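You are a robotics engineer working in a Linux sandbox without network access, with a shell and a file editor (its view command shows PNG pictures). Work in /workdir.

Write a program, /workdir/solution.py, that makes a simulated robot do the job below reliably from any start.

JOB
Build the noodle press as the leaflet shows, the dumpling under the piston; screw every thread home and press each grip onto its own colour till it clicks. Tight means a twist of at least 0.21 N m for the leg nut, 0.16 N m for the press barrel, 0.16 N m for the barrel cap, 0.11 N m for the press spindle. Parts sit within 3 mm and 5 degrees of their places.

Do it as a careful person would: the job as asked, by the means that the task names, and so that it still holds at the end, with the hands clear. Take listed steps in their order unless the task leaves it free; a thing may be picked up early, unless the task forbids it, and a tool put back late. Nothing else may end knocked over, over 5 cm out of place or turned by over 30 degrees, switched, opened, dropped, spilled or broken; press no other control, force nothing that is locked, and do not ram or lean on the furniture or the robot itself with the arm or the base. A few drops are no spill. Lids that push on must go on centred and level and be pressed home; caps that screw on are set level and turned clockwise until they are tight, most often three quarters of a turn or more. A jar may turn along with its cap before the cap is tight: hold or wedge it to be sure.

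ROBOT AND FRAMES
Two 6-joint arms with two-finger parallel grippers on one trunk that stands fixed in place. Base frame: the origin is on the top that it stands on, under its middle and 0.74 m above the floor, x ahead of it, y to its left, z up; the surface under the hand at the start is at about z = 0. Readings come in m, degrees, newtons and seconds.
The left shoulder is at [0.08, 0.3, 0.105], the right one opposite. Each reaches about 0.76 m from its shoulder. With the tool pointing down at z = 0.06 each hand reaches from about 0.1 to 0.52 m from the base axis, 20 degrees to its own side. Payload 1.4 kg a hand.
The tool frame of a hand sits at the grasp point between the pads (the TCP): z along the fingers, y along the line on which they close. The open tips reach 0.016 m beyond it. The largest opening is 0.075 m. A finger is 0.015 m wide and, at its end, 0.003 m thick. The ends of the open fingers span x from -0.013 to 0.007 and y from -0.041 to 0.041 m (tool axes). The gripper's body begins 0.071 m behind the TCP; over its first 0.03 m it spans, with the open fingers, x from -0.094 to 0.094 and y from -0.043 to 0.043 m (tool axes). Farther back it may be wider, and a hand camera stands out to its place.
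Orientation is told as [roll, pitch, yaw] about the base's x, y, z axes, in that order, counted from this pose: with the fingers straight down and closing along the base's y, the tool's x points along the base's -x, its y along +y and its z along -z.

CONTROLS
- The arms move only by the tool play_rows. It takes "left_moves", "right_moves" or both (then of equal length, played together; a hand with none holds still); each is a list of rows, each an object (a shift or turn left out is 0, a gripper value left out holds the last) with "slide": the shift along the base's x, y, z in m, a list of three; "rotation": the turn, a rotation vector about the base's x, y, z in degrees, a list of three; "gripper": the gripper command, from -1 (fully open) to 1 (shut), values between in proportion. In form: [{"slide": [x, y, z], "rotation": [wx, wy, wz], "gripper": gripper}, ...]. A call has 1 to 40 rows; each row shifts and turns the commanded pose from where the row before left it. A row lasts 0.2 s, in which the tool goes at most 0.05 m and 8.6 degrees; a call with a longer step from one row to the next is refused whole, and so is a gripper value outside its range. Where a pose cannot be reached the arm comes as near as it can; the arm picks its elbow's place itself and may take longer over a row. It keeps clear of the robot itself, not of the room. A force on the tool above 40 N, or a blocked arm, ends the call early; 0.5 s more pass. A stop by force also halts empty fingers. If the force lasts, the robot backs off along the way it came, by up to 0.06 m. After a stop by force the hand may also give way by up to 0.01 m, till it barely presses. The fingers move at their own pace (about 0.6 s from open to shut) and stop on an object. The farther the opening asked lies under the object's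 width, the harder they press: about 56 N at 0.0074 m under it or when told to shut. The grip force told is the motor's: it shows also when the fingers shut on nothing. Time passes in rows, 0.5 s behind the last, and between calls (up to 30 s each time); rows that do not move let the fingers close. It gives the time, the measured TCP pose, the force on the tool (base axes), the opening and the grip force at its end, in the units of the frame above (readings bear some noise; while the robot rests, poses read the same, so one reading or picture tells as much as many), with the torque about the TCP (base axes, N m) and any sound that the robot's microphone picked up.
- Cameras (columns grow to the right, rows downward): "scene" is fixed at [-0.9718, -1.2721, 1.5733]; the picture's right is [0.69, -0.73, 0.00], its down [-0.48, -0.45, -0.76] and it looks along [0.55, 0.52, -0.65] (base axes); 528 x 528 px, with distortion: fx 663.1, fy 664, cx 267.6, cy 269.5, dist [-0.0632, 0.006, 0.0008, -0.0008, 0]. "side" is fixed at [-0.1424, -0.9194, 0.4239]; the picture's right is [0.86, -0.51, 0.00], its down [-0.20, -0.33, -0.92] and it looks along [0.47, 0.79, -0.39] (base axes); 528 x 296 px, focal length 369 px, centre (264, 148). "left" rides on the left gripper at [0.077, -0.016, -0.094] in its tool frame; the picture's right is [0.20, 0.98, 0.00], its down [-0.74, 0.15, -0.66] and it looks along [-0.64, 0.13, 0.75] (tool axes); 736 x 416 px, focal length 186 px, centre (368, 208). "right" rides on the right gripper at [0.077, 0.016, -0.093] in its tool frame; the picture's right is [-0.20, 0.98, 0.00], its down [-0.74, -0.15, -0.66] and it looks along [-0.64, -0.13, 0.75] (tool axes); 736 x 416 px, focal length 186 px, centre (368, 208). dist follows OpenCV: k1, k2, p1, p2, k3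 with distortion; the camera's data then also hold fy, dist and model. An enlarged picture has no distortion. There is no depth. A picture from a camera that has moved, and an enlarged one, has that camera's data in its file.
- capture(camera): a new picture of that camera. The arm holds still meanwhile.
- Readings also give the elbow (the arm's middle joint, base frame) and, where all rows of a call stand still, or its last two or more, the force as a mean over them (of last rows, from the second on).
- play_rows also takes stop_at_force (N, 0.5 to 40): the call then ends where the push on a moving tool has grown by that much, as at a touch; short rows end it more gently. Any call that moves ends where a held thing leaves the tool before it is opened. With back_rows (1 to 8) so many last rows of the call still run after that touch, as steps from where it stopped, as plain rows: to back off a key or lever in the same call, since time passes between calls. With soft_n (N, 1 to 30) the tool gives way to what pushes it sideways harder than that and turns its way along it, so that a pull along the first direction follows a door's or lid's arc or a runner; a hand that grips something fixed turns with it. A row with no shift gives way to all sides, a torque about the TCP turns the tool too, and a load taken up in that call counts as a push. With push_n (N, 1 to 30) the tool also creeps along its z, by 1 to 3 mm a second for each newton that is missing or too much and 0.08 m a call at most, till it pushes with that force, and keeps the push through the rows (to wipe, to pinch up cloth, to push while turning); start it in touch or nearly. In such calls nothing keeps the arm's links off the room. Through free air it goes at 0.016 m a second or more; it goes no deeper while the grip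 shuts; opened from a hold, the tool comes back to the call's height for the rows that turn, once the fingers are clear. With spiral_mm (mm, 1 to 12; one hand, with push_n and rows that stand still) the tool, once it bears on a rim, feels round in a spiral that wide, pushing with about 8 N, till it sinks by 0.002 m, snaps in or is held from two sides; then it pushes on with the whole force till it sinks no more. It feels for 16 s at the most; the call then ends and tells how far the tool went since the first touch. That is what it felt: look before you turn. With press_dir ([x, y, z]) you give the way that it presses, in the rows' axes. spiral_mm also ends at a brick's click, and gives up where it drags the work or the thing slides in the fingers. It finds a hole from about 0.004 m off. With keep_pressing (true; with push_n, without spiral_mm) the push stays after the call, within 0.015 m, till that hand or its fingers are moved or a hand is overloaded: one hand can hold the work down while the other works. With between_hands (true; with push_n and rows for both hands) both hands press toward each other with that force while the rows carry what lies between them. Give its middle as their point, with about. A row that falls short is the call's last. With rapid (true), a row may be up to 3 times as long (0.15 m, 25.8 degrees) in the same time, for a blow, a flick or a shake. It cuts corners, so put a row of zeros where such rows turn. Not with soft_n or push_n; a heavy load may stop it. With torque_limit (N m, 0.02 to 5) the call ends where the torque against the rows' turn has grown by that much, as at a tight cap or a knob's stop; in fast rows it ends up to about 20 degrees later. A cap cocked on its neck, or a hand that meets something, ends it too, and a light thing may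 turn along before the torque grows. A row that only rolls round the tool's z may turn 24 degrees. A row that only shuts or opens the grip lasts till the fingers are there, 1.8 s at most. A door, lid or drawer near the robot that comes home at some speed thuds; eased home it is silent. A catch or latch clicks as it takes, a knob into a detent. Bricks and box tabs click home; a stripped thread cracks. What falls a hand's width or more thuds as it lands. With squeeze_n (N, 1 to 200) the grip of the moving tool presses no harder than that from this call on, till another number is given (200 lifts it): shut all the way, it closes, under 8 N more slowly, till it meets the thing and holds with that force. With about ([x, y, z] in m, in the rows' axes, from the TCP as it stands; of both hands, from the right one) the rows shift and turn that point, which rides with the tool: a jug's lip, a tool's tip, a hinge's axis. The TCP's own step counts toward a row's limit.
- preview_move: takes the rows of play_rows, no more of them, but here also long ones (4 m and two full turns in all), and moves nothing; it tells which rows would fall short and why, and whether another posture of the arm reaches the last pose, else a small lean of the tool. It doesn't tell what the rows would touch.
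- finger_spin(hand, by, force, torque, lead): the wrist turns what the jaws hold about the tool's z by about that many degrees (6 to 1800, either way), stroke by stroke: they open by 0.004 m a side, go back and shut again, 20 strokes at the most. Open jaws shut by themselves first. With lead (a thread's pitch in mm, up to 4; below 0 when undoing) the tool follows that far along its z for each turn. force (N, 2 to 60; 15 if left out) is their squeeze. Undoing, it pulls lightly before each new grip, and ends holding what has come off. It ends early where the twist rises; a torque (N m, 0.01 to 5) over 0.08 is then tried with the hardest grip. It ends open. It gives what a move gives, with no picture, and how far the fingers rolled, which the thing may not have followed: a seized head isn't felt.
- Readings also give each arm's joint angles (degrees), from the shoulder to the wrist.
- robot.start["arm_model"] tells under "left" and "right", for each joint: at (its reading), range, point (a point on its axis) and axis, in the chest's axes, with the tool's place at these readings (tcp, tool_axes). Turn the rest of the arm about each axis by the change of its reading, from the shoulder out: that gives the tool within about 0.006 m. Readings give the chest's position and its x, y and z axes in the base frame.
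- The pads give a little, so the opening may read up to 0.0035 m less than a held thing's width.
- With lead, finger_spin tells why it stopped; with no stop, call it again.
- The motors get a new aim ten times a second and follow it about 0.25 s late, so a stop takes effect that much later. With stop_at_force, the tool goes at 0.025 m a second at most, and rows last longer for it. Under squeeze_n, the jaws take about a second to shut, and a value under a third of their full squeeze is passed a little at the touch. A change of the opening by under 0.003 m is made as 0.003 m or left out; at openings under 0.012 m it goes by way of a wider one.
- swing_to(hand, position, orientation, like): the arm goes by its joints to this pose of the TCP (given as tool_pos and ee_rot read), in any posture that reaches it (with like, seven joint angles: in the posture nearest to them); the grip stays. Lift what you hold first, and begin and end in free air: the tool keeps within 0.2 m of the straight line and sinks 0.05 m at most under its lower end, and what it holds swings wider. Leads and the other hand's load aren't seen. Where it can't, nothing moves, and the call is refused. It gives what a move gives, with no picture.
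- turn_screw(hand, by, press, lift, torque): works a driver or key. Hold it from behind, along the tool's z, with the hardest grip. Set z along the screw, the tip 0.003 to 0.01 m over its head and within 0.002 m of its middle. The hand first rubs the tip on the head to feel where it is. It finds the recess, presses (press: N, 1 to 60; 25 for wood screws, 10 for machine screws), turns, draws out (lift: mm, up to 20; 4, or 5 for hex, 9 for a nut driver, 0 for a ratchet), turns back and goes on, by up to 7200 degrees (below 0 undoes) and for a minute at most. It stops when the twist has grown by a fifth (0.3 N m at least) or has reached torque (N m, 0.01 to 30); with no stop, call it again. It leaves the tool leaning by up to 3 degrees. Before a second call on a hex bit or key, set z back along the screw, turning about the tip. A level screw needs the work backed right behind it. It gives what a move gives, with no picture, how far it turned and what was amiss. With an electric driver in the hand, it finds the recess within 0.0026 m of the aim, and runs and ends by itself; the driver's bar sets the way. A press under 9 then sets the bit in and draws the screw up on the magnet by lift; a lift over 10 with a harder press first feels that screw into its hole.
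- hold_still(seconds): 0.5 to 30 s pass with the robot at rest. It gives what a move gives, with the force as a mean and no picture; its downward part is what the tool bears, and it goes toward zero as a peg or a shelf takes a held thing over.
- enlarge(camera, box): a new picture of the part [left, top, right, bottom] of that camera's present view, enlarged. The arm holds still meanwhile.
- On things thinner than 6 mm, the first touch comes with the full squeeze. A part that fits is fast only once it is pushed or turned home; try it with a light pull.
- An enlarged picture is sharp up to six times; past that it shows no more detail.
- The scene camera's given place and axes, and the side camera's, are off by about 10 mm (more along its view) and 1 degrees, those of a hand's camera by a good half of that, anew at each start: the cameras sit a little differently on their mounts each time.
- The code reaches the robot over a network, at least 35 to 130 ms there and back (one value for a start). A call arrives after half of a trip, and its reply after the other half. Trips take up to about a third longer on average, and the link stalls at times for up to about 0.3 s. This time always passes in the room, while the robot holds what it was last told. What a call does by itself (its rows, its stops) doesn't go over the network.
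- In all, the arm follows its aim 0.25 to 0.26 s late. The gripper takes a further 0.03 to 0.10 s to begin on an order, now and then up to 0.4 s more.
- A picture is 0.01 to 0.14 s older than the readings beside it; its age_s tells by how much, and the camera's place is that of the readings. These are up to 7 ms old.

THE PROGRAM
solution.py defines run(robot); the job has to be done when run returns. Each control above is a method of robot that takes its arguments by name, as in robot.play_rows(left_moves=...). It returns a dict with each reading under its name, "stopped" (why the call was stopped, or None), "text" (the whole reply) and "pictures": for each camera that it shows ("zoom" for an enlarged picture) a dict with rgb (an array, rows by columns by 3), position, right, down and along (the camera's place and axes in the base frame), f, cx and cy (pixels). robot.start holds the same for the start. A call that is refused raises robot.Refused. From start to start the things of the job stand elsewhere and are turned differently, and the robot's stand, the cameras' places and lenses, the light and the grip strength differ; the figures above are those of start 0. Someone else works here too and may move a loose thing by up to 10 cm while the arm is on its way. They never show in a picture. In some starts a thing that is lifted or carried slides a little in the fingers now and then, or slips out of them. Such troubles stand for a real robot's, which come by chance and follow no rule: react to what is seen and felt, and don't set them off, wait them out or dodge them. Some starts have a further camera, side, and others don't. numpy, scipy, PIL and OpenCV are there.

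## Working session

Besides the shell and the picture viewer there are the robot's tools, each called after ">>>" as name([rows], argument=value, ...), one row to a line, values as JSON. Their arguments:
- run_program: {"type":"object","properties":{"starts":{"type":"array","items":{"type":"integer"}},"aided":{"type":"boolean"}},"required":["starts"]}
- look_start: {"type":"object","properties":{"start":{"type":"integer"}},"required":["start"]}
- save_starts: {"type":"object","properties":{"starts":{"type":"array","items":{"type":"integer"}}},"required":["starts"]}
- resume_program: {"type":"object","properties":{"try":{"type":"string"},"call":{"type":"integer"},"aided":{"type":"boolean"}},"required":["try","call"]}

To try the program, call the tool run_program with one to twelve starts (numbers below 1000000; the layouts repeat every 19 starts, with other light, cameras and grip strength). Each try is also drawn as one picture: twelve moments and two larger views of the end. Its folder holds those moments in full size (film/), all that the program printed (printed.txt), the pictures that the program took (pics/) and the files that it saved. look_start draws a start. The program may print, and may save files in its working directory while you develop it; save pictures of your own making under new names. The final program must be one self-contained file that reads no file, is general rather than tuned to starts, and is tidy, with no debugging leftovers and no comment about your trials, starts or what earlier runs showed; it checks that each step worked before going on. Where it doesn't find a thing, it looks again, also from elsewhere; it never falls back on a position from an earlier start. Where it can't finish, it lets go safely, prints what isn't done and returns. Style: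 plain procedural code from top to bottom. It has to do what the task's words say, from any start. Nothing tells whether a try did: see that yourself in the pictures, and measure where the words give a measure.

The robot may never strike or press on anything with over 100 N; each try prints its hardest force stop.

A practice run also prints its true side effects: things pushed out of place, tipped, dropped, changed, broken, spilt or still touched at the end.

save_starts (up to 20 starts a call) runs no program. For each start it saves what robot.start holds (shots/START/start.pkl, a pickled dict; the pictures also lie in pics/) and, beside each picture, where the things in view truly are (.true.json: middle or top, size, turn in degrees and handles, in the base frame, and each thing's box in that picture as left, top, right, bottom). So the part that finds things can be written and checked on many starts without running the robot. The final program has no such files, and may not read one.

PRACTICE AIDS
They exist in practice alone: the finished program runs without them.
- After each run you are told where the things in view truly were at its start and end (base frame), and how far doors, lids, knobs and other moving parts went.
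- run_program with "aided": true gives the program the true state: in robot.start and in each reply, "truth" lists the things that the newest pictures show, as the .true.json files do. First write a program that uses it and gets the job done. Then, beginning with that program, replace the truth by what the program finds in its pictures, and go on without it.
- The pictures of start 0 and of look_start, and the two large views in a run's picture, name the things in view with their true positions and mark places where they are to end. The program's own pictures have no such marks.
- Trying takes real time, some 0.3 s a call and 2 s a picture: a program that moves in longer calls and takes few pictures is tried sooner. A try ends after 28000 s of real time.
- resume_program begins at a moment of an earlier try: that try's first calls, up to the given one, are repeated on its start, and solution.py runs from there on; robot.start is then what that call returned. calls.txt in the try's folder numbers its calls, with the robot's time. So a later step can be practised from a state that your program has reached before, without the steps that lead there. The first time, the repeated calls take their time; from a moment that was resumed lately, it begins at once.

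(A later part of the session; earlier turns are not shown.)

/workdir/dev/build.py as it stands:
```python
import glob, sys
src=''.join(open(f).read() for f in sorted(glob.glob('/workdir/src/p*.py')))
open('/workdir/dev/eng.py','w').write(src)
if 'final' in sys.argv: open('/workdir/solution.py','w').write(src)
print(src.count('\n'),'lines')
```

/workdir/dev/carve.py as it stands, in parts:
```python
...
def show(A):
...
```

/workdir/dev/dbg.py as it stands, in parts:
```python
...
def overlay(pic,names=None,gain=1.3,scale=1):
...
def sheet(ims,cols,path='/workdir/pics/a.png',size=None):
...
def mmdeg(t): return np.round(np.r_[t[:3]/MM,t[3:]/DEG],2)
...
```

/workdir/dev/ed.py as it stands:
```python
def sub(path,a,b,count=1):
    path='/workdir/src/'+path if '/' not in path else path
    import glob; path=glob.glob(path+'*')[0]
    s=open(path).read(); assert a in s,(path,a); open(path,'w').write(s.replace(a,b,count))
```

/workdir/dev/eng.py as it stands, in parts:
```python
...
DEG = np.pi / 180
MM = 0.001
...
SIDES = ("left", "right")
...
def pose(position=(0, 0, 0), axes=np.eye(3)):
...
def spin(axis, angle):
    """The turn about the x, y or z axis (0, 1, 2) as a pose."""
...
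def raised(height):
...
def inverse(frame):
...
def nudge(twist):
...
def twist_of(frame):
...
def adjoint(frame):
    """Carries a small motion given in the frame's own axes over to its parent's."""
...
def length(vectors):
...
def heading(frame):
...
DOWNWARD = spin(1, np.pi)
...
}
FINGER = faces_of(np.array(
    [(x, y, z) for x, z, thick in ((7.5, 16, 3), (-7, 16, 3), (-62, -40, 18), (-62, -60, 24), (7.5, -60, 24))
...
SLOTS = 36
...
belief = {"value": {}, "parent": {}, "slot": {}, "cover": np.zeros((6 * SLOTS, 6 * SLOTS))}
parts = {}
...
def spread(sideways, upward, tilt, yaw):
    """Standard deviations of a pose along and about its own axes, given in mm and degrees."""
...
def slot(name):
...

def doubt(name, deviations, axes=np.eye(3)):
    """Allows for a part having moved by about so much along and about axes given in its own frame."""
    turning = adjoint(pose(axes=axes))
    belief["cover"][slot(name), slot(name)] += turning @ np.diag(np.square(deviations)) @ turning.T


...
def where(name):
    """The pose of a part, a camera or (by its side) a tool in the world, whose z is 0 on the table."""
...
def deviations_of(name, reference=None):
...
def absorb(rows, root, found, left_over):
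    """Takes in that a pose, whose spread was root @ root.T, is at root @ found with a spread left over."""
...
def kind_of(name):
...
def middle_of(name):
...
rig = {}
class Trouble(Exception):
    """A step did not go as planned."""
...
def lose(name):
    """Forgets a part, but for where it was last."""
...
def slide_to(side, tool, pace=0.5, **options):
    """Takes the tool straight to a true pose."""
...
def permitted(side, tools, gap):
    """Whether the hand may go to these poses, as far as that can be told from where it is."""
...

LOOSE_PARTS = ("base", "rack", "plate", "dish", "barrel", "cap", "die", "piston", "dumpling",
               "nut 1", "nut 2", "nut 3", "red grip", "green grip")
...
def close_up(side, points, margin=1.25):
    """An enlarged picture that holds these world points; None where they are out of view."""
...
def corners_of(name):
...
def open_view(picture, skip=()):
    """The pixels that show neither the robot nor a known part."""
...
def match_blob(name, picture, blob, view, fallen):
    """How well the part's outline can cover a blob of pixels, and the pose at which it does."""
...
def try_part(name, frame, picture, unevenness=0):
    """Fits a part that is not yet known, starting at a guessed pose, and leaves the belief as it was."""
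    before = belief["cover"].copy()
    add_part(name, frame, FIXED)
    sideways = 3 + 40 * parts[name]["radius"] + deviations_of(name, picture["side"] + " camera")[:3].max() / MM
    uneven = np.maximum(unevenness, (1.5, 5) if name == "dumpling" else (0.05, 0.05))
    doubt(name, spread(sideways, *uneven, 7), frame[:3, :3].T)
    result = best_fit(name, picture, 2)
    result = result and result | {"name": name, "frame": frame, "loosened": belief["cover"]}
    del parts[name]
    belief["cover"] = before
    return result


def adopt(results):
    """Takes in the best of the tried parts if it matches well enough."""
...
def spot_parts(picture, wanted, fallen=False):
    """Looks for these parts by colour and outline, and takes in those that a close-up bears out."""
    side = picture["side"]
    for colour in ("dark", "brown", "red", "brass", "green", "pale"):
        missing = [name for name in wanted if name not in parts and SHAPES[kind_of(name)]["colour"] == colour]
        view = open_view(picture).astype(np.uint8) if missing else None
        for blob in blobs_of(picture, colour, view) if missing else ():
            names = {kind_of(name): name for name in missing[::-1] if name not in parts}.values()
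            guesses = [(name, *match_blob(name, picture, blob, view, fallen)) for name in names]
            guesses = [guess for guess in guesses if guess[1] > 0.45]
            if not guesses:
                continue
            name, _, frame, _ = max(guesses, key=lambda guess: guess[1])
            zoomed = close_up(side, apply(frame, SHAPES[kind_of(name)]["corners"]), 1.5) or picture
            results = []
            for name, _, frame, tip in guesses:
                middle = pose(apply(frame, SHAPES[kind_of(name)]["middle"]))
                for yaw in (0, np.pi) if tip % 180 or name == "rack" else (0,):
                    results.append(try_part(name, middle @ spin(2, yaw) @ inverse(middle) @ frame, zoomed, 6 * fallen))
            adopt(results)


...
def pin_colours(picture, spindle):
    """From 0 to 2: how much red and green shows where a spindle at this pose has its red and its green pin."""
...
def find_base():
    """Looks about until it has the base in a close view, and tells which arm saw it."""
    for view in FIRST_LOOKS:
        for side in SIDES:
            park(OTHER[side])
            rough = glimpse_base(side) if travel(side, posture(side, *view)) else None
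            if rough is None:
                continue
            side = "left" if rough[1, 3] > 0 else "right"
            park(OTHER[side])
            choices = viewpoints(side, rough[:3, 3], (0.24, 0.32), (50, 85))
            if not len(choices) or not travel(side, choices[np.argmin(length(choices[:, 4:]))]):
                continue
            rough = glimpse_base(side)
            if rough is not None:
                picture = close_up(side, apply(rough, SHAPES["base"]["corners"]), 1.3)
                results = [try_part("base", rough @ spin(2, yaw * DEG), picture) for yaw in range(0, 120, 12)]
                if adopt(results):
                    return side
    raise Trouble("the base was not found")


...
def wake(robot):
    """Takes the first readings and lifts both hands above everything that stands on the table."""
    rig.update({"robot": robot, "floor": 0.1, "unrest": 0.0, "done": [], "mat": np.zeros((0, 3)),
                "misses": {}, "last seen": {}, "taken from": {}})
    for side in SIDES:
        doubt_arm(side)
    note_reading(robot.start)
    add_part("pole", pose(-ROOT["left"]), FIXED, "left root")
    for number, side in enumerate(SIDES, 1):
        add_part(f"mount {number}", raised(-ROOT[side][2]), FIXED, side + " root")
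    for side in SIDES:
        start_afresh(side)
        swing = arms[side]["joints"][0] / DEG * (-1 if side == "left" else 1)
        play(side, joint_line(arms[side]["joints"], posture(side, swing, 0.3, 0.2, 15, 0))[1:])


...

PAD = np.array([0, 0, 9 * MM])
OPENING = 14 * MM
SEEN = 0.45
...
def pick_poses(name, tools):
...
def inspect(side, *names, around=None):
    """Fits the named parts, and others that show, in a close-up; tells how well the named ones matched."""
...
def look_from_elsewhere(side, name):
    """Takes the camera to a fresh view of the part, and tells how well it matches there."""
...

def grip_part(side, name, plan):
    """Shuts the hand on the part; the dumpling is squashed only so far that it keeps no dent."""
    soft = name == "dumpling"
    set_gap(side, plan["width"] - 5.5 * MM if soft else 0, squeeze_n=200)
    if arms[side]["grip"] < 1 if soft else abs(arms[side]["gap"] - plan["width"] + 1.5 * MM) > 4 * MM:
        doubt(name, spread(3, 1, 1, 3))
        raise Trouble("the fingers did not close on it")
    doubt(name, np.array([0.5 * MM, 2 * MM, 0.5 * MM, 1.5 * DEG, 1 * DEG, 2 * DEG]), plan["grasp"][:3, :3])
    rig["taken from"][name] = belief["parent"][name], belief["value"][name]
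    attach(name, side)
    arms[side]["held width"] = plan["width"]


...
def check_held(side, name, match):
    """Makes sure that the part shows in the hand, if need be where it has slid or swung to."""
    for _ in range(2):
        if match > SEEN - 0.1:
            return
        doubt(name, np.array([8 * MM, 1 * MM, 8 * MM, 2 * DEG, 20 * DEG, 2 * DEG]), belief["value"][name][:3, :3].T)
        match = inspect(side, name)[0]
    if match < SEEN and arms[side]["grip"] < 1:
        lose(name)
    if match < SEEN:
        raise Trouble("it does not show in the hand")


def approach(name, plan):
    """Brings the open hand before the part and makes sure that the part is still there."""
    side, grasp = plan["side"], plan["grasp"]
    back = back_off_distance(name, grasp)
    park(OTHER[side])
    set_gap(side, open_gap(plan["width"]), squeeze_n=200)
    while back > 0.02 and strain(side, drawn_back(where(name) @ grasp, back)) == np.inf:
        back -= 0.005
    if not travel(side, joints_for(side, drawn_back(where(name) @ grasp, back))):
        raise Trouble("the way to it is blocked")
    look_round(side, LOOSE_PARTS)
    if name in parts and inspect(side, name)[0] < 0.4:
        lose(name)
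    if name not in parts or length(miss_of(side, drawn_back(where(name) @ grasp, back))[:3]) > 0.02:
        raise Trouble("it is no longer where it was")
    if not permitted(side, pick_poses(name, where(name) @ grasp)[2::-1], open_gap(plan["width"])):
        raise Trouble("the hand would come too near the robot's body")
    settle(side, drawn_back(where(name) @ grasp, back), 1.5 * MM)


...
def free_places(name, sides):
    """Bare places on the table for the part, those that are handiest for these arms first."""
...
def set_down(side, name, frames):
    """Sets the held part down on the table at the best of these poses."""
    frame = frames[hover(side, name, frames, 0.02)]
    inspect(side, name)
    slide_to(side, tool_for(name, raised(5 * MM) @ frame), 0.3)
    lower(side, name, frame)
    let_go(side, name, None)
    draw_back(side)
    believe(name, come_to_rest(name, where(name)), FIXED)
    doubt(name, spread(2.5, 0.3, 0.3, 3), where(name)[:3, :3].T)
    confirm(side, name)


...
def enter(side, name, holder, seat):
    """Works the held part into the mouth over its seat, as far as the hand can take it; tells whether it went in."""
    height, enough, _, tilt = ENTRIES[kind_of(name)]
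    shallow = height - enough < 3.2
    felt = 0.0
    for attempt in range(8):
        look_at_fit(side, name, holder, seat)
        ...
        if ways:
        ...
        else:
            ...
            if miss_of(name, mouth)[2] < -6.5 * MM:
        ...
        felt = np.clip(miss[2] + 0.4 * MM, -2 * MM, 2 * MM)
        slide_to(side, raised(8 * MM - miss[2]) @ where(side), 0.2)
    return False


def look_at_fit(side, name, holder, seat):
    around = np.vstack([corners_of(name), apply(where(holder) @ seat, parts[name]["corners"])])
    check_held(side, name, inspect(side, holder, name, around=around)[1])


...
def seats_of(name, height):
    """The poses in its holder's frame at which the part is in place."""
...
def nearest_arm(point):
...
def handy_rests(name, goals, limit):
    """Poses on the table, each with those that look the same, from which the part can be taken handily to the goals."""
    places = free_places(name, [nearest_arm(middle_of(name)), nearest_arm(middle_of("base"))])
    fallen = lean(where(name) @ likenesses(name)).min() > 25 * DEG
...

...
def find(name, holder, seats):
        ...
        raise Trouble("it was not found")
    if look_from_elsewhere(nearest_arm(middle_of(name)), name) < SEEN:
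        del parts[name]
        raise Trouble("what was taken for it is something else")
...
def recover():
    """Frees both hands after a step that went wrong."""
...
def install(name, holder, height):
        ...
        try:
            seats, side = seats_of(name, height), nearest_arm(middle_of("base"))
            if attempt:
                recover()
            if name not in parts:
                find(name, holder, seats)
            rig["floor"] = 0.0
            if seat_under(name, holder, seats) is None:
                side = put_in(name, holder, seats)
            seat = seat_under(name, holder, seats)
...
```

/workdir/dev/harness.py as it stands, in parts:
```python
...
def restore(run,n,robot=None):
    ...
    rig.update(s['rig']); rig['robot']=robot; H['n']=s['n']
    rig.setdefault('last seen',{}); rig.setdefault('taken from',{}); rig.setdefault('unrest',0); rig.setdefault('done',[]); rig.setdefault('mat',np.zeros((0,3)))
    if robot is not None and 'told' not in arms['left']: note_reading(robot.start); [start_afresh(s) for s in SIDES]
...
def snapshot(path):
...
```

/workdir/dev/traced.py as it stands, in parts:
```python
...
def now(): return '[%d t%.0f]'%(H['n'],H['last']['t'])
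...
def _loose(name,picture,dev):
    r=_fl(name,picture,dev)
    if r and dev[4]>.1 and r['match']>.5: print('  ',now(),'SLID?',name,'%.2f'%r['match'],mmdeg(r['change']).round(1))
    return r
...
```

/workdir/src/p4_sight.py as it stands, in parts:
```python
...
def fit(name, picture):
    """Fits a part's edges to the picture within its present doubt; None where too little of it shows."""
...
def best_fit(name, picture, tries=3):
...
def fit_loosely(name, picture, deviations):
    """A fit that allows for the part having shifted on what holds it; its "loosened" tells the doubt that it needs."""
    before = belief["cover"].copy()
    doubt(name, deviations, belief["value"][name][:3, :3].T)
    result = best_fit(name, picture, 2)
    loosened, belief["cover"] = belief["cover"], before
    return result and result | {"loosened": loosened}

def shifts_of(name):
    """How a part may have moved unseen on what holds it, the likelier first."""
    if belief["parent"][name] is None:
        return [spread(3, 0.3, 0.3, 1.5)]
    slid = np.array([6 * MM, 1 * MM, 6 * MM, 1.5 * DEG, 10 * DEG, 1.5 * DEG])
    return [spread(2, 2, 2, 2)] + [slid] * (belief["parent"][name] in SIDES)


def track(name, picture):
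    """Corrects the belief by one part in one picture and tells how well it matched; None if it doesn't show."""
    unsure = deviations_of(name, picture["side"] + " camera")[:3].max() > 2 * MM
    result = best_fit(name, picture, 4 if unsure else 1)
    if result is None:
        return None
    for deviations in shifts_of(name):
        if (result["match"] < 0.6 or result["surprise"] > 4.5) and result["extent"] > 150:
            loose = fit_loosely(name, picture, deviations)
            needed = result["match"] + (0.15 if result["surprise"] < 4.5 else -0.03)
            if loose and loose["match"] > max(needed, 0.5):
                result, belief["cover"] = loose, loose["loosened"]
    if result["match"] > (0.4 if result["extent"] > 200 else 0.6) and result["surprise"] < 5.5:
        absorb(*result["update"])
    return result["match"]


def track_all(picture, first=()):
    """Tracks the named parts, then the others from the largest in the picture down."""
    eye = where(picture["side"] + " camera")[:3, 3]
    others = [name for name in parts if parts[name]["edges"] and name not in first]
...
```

```bash
cd /workdir; PYTHONPATH=dev python - <<'E'
from ed import sub
sub('p7','''PAD = np.array([0, 0, 9 * MM])
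''','')
sub('p2','''FINGER = faces_of''','''PAD = np.array([0, 0, 9 * MM])
FINGER = faces_of''')
sub('p3','''def doubt(name, deviations, axes=np.eye(3)):
    """Allows for a part having moved by about so much along and about axes given in its own frame."""
    turning = adjoint(pose(axes=axes))
    belief["cover"][slot(name), slot(name)] += turning @ np.diag(np.square(deviations)) @ turning.T
''','''def doubt(name, deviations, at=np.eye(4)):
    """Allows for a part having moved by about so much along and about the axes of a frame that is given in its own."""
    belief["cover"][slot(name), slot(name)] += adjoint(at) @ np.diag(np.square(deviations)) @ adjoint(at).T


def loosen(name, deviations):
    """The same along the axes of what holds the part: in a hand it swings about the pads, on the table about its middle."""
    holder, frame = belief["parent"][name], inverse(belief["value"][name])
    doubt(name, deviations, frame @ pose(PAD) if holder in SIDES else pose(parts[name]["middle"] * (holder is None), frame[:3, :3]))


def turn_round(name):
    """Swaps the two ends of a part, or of the spindle's bar."""
    span = 70.4 * MM if kind_of(name) == "leg" else 2 * parts[name]["middle"][2]
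    flip = spin(2, np.pi) if name == "spindle" else raised(span) @ DOWNWARD
    change = np.eye(6 * SLOTS)
    change[slot(name), slot(name)] = adjoint(inverse(flip))
    belief["value"][name], belief["cover"] = belief["value"][name] @ flip, change @ belief["cover"] @ change.T
''')
sub('p4','''    doubt(name, deviations, belief["value"][name][:3, :3].T)
''','''    loosen(name, deviations)
''')
s=open('src/p4_sight.py').read()
a=s.index('def shifts_of'); b=s.index('def track_all')
s=s[:a]+'''def shifts_of(name):
    """How a part may have moved unseen on what holds it, each with the match under which that is suspected."""
    if belief["parent"][name] is None:
        return [(spread(3, 0.3, 0.3, 1.5), 0.6)]
    slid = np.array([4 * MM, 0.5 * MM, 4 * MM, 1 * DEG, 14 * DEG, 1 * DEG])
    return [(spread(2, 2, 2, 2), 0.6)] + [(slid, 0.8)] * (belief["parent"][name] in SIDES)


def track(name, picture):
    """Corrects the belief by one part in one picture and tells how well it matched; None if it doesn't show."""
    unsure = deviations_of(name, picture["side"] + " camera")[:3].max() > 2 * MM
    result = best_fit(name, picture, 4 if unsure else 1)
    if result is None:
        return None
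    for deviations, suspect in shifts_of(name):
        if (result["match"] < suspect or result["surprise"] > 4.5) and result["extent"] > 150:
            loose = fit_loosely(name, picture, deviations)
            needed = result["match"] + (0.12 if result["surprise"] < 4.5 else -0.03)
            if loose and loose["match"] > max(needed, 0.5):
                result, belief["cover"] = loose, loose["loosened"]
    if result["match"] > (0.4 if result["extent"] > 200 else 0.6) and result["surprise"] < 5.5:
        absorb(*result["update"])
    if name == "base":
        rig["base astray"] = result["match"] < 0.2 and result["extent"] > 300
    return result["match"]


'''+s[b:]
s=s.replace('result = best_fit(name, picture, 2)\n    loosened','result = best_fit(name, picture, 3)\n    loosened')
open('src/p4_sight.py','w').write(s)
sub('p6','''    doubt(name, spread(sideways, *uneven, 7), frame[:3, :3].T)''','''    loosen(name, spread(sideways, *uneven, 7))''')
sub('p7','''2 * DEG]), plan["grasp"][:3, :3])''','''2 * DEG]), plan["grasp"] @ pose(PAD))''')
sub('p7','''        doubt(name, np.array([8 * MM, 1 * MM, 8 * MM, 2 * DEG, 20 * DEG, 2 * DEG]), belief["value"][name][:3, :3].T)''','''        loosen(name, np.array([8 * MM, 1 * MM, 8 * MM, 2 * DEG, 25 * DEG, 2 * DEG]))''')
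sub('p7','''    doubt(name, spread(2.5, 0.3, 0.3, 3), where(name)[:3, :3].T)''','''    loosen(name, spread(2.5, 0.3, 0.3, 3))''')
sub('p7','''def grip_part(''','''def wrong_way_round(side, name):
    """Whether a close-up shows that the part lies the other way round; the belief then follows."""
    picture = close_up(side, corners_of(name), 1.9) if name != "dumpling" else None
    if picture is None:
        return False
    scores = []
    for _ in range(2):
        result = fit_loosely(name, picture, spread(2.5, 2.5, 2, 2)) or {"match": 0}
        scores.append(pin_colours(picture, where(name)) / 6 if name == "spindle" else result["match"])
        turn_round(name)
    if scores[1] < scores[0] + 0.06:
        return False
    turn_round(name)
    loosen(name, spread(2.5, 2.5, 2, 2))
    track(name, picture)
    return True


def grip_part(''')
sub('p7','''    if not permitted(side, pick_poses(name, where(name) @ grasp)[2::-1]''','''    if (name in rig["last seen"] or "grip" in name) and wrong_way_round(side, name):
        raise Trouble("it lies the other way round")
    if not permitted(side, pick_poses(name, where(name) @ grasp)[2::-1]''')
sub('p8','''    check_held(side, name, inspect(side, holder, name, around=around)[1])''','''    matches = inspect(side, holder, name, around=around)
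    if rig["base astray"] and matches[0] < SEEN:
        lose("base")
        raise Trouble("the base is no longer where it was")
    check_held(side, name, matches[1])''')
sub('p8','''        slide_to(side, raised(8 * MM - miss[2]) @ where(side), 0.2)
    return False''','''        slide_to(side, raised(8 * MM - miss[2]) @ where(side), 0.2)
    slide_to(side, raised(0.025) @ where(side), 0.2)
    return False''')
sub('p6','''LOOSE_PARTS = ("base", "rack",''','''LOOSE_PARTS = ("rack",''')
sub('p6','''    view = open_view(picture).astype(np.uint8)
    guesses = [match_blob("base"''','''    view = open_view(picture, rig["done"]).astype(np.uint8)
    guesses = [match_blob("base"''')
sub('p6','''                results = [try_part("base", rough @ spin(2, yaw * DEG), picture) for yaw in range(0, 120, 12)]
                if adopt(results):''','''                rough = pose(rough[:3, 3]) @ spin(2, heading(rig["last seen"].get("base", rough)))
                if adopt([try_part("base", rough @ spin(2, yaw * DEG), picture) for yaw in range(-54, 60, 12)]):''')
sub('p6','''"misses": {}, "last seen": {}, "taken from": {}})''','''"misses": {}, "last seen": {}, "taken from": {}, "base astray": False})''')
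sub('pa','''    places = free_places(name, [nearest_arm(middle_of(name)), nearest_arm(middle_of("base"))])''','''    places = free_places(name, [nearest_arm(middle_of(name)), nearest_arm(where("base")[:3, 3])])''')
sub('pa','''            seats, side = seats_of(name, height), nearest_arm(middle_of("base"))
            if attempt:
                recover()
''','''            if attempt:
                recover()
            if "base" not in parts:
                rig["floor"] = 0.1
                find_base()
            seats, side = seats_of(name, height), nearest_arm(middle_of("base"))
''')
sub('pa','''    if look_from_elsewhere(nearest_arm(middle_of(name)), name) < SEEN:
        del parts[name]''','''    side = nearest_arm(middle_of(name))
    match = look_from_elsewhere(side, name)
    if (inspect(side, name)[0] if wrong_way_round(side, name) else match) < SEEN + 0.1:
        del parts[name]''')
s=open('dev/traced.py').read()
s=s.replace("if r and dev[4]>.1 and r['match']>.5: print('  ',now(),'SLID?',name,'%.2f'%r['match'],mmdeg(r['change']).round(1))",
"if r and dev[4]>.1 and r['match']>.5 and length(r['change'][3:])>6*DEG: print('  ',now(),'SLID?',name,'%.2f'%r['match'],mmdeg(r['change']).round(1))\n    if r and abs(dev[0]-.0025)<1e-6: print('  ',now(),'way round',name,'%.2f'%r['match'])")
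open('dev/traced.py','w').write(s)
s=open('dev/harness.py').read()
s=s.replace("rig.setdefault('unrest',0)","rig.setdefault('base astray',False); rig.setdefault('unrest',0)")
open('dev/harness.py','w').write(s)
E
python dev/build.py; cat > /tmp/d.py <<'E'
import sys; sys.path.insert(0,'/workdir/dev')
from harness import *
import glob,re
for run,n in (('063',330),('063',326),('063',303),('061',237),('060',113)):
    pic=snapshot(glob.glob(f'runs/{run}*/s{n:04d}.pkl')[0]); name=[p for p in parts if belief['parent'][p] in SIDES][0]
    out=['%.2f'%fit(name,pic)['match']]
    for k in range(5):
        r=fit_loosely(name,pic,shifts_of(name)[1][0]); out.append('%.2f/%.0f'%(r['match'],length(r['change'][3:])/DEG))
    print(run,n,name,out)
for n in (173,179,182,284,290,314):
    pic=snapshot(glob.glob(f'runs/063*/s{n:04d}.pkl')[0]); sc=[]
    for k in range(4): sc.append('%.2f'%fit_loosely('leg 1',pic,spread(2.5,2.5,2,2))['match']); turn_round('leg 1')
    print(n,sc)
E
python /tmp/d.py
```

```text
2418 lines
063 330 leg 1 ['0.68', '0.72/1', '0.67/4', '0.71/8', '0.71/1', '0.73/8']
063 326 leg 1 ['0.69', '0.78/12', '0.71/3', '0.72/7', '0.72/3', '0.75/7']
063 303 leg 1 ['0.71', '0.84/1', '0.84/1', '0.85/1', '0.78/2', '0.85/1']
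061 237 leg 2 ['0.95', '0.94/1', '0.94/0', '0.96/0', '0.96/1', '0.93/0']
060 113 leg 1 ['0.75', '0.79/3', '0.80/3', '0.79/0', '0.81/0', '0.78/0']
173 ['0.65', '0.78', '0.68', '0.94']
179 ['0.68', '0.75', '0.69', '0.79']
182 ['0.72', '0.76', '0.72', '0.71']
284 ['0.93', '0.93', '0.93', '0.93']
290 ['0.93', '0.86', '0.94', '0.84']
314 ['0.91', '0.84', '0.90', '0.84']
```

```bash
cd /workdir; cat > /tmp/d.py <<'E'
import sys; sys.path.insert(0,'/workdir/dev')
from harness import *
import glob,re
pic=snapshot(glob.glob(f'runs/063*/s0326.pkl')[0]); v0=belief['value']['leg 1'].copy()
pic=snapshot(glob.glob(f'runs/063*/s0330.pkl')[0]); name='leg 1'; ims=[overlay(pic,[name])]
v=belief['value'][name].copy(); print('moved by update',mmdeg(twist_of(pose(-PAD)@v@inverse(v0)@pose(PAD))).round(1))
for a in range(-40,41,8):
    belief['value'][name]=pose(PAD)@spin(1,a*DEG)@pose(-PAD)@v
    r=fit_loosely(name,pic,np.array([4*MM,.5*MM,4*MM,DEG,4*DEG,DEG])); new=belief['value'][name]@nudge(r['change'])
    print(a,'%.2f'%r['match'],int(r['extent']),mmdeg(twist_of(pose(-PAD)@new@inverse(v0)@pose(PAD))).round(1))
    if a in(-24,0,24): belief['value'][name]=new; ims.append(overlay(pic,[name]))
sheet([cv2.resize(i[60:330,280:460],None,fx=2.4,fy=2.4) for i in ims],4)
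for n in (173,179,182,284,290,314):
    pic=snapshot(glob.glob(f'runs/063*/s{n:04d}.pkl')[0]); sc=[]
    for k in range(4): r=fit_loosely('leg 1',pic,spread(2.5,2.5,2,2)); sc.append(int(r['extent']*(r['match']-.35))); turn_round('leg 1')
    print(n,sc)
E
python /tmp/d.py
```

```text
moved by update [ 3.   1.5 -3.2 -2.  -1.6 -2. ]
-40 0.52 347 [  3.8   1.    2.9  -4.1 -42.6  -0.9]
-32 0.55 418 [  0.2   1.2  -5.2  -3.2 -30.8  -1.6]
-24 0.60 491 [ 10.9   0.7  -5.5  -2.8 -14.4  -1.8]
-16 0.65 465 [  6.4   0.8  -9.1  -2.4 -15.3  -1.7]
-8 0.72 480 [ 7.7  0.7 -9.6 -2.5 -7.5 -2. ]
0 0.71 474 [ 6.6  1.  -8.3 -2.4 -2.5 -2.5]
8 0.67 461 [ 5.3  1.1 -7.  -2.3 -0.1 -2.5]
16 0.87 433 [-0.8  0.1 -2.  -1.2 23.  -0.2]
24 0.87 416 [-2.   0.9 -1.6 -2.4 28.4 -2.5]
32 0.88 456 [-0.6 -0.2 -3.  -2.3 27.5 -1.3]
40 0.86 445 [-0.8  0.6 -2.8 -2.9 28.3 -2.6]
173 [316, 366, 331, 409]
179 [203, 273, 203, 244]
182 [220, 233, 212, 269]
284 [495, 373, 495, 364]
290 [508, 370, 479, 358]
314 [407, 371, 415, 369]
```

```bash
cd /workdir && wc -l src/*.py dev/*.py
```

```text
   154 src/p1_arm.py
   222 src/p2_shapes.py
   178 src/p3_belief.py
   255 src/p4_sight.py
   277 src/p5_motion.py
   461 src/p6_finding.py
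   386 src/p7_handling.py
   118 src/p8_fitting.py
   141 src/p9_screwing.py
   226 src/pa_job.py
    57 dev/ba.py
    46 dev/ba2.py
     5 dev/build.py
    18 dev/cal0.py
    29 dev/carve.py
    19 dev/data.py
    36 dev/dbg.py
    40 dev/dims.py
     4 dev/ed.py
  2418 dev/eng.py
    24 dev/exp_spindle.py
    23 dev/fr1.py
    33 dev/fr2.py
    13 dev/fr3.py
    20 dev/fr4.py
     9 dev/fr5.py
     9 dev/full.py
    26 dev/guardfit.py
    84 dev/harness.py
    45 dev/kerr.py
     5 dev/kerr2.py
    33 dev/kerr3.py
    80 dev/kin.py
    24 dev/kin0.py
    18 dev/lag.py
     6 dev/layouts.py
    11 dev/lg.py
     4 dev/look1.py
    16 dev/look2.py
    22 dev/look3.py
    46 dev/models0.py
    53 dev/mv0.py
    57 dev/plantest.py
    32 dev/replay.py
    17 dev/sh.py
   109 dev/steps.py
    16 dev/stress.py
    15 dev/t1.py
     9 dev/t10.py
     8 dev/t11.py
    10 dev/t12.py
    14 dev/t13.py
     8 dev/t14.py
     5 dev/t2.py
    30 dev/t3.py
    19 dev/t4.py
     7 dev/t5.py
    16 dev/t6.py
    35 dev/t7.py
     9 dev/t8.py
    24 dev/t9.py
    68 dev/traced.py
    73 dev/vis0.py
  6275 total
```

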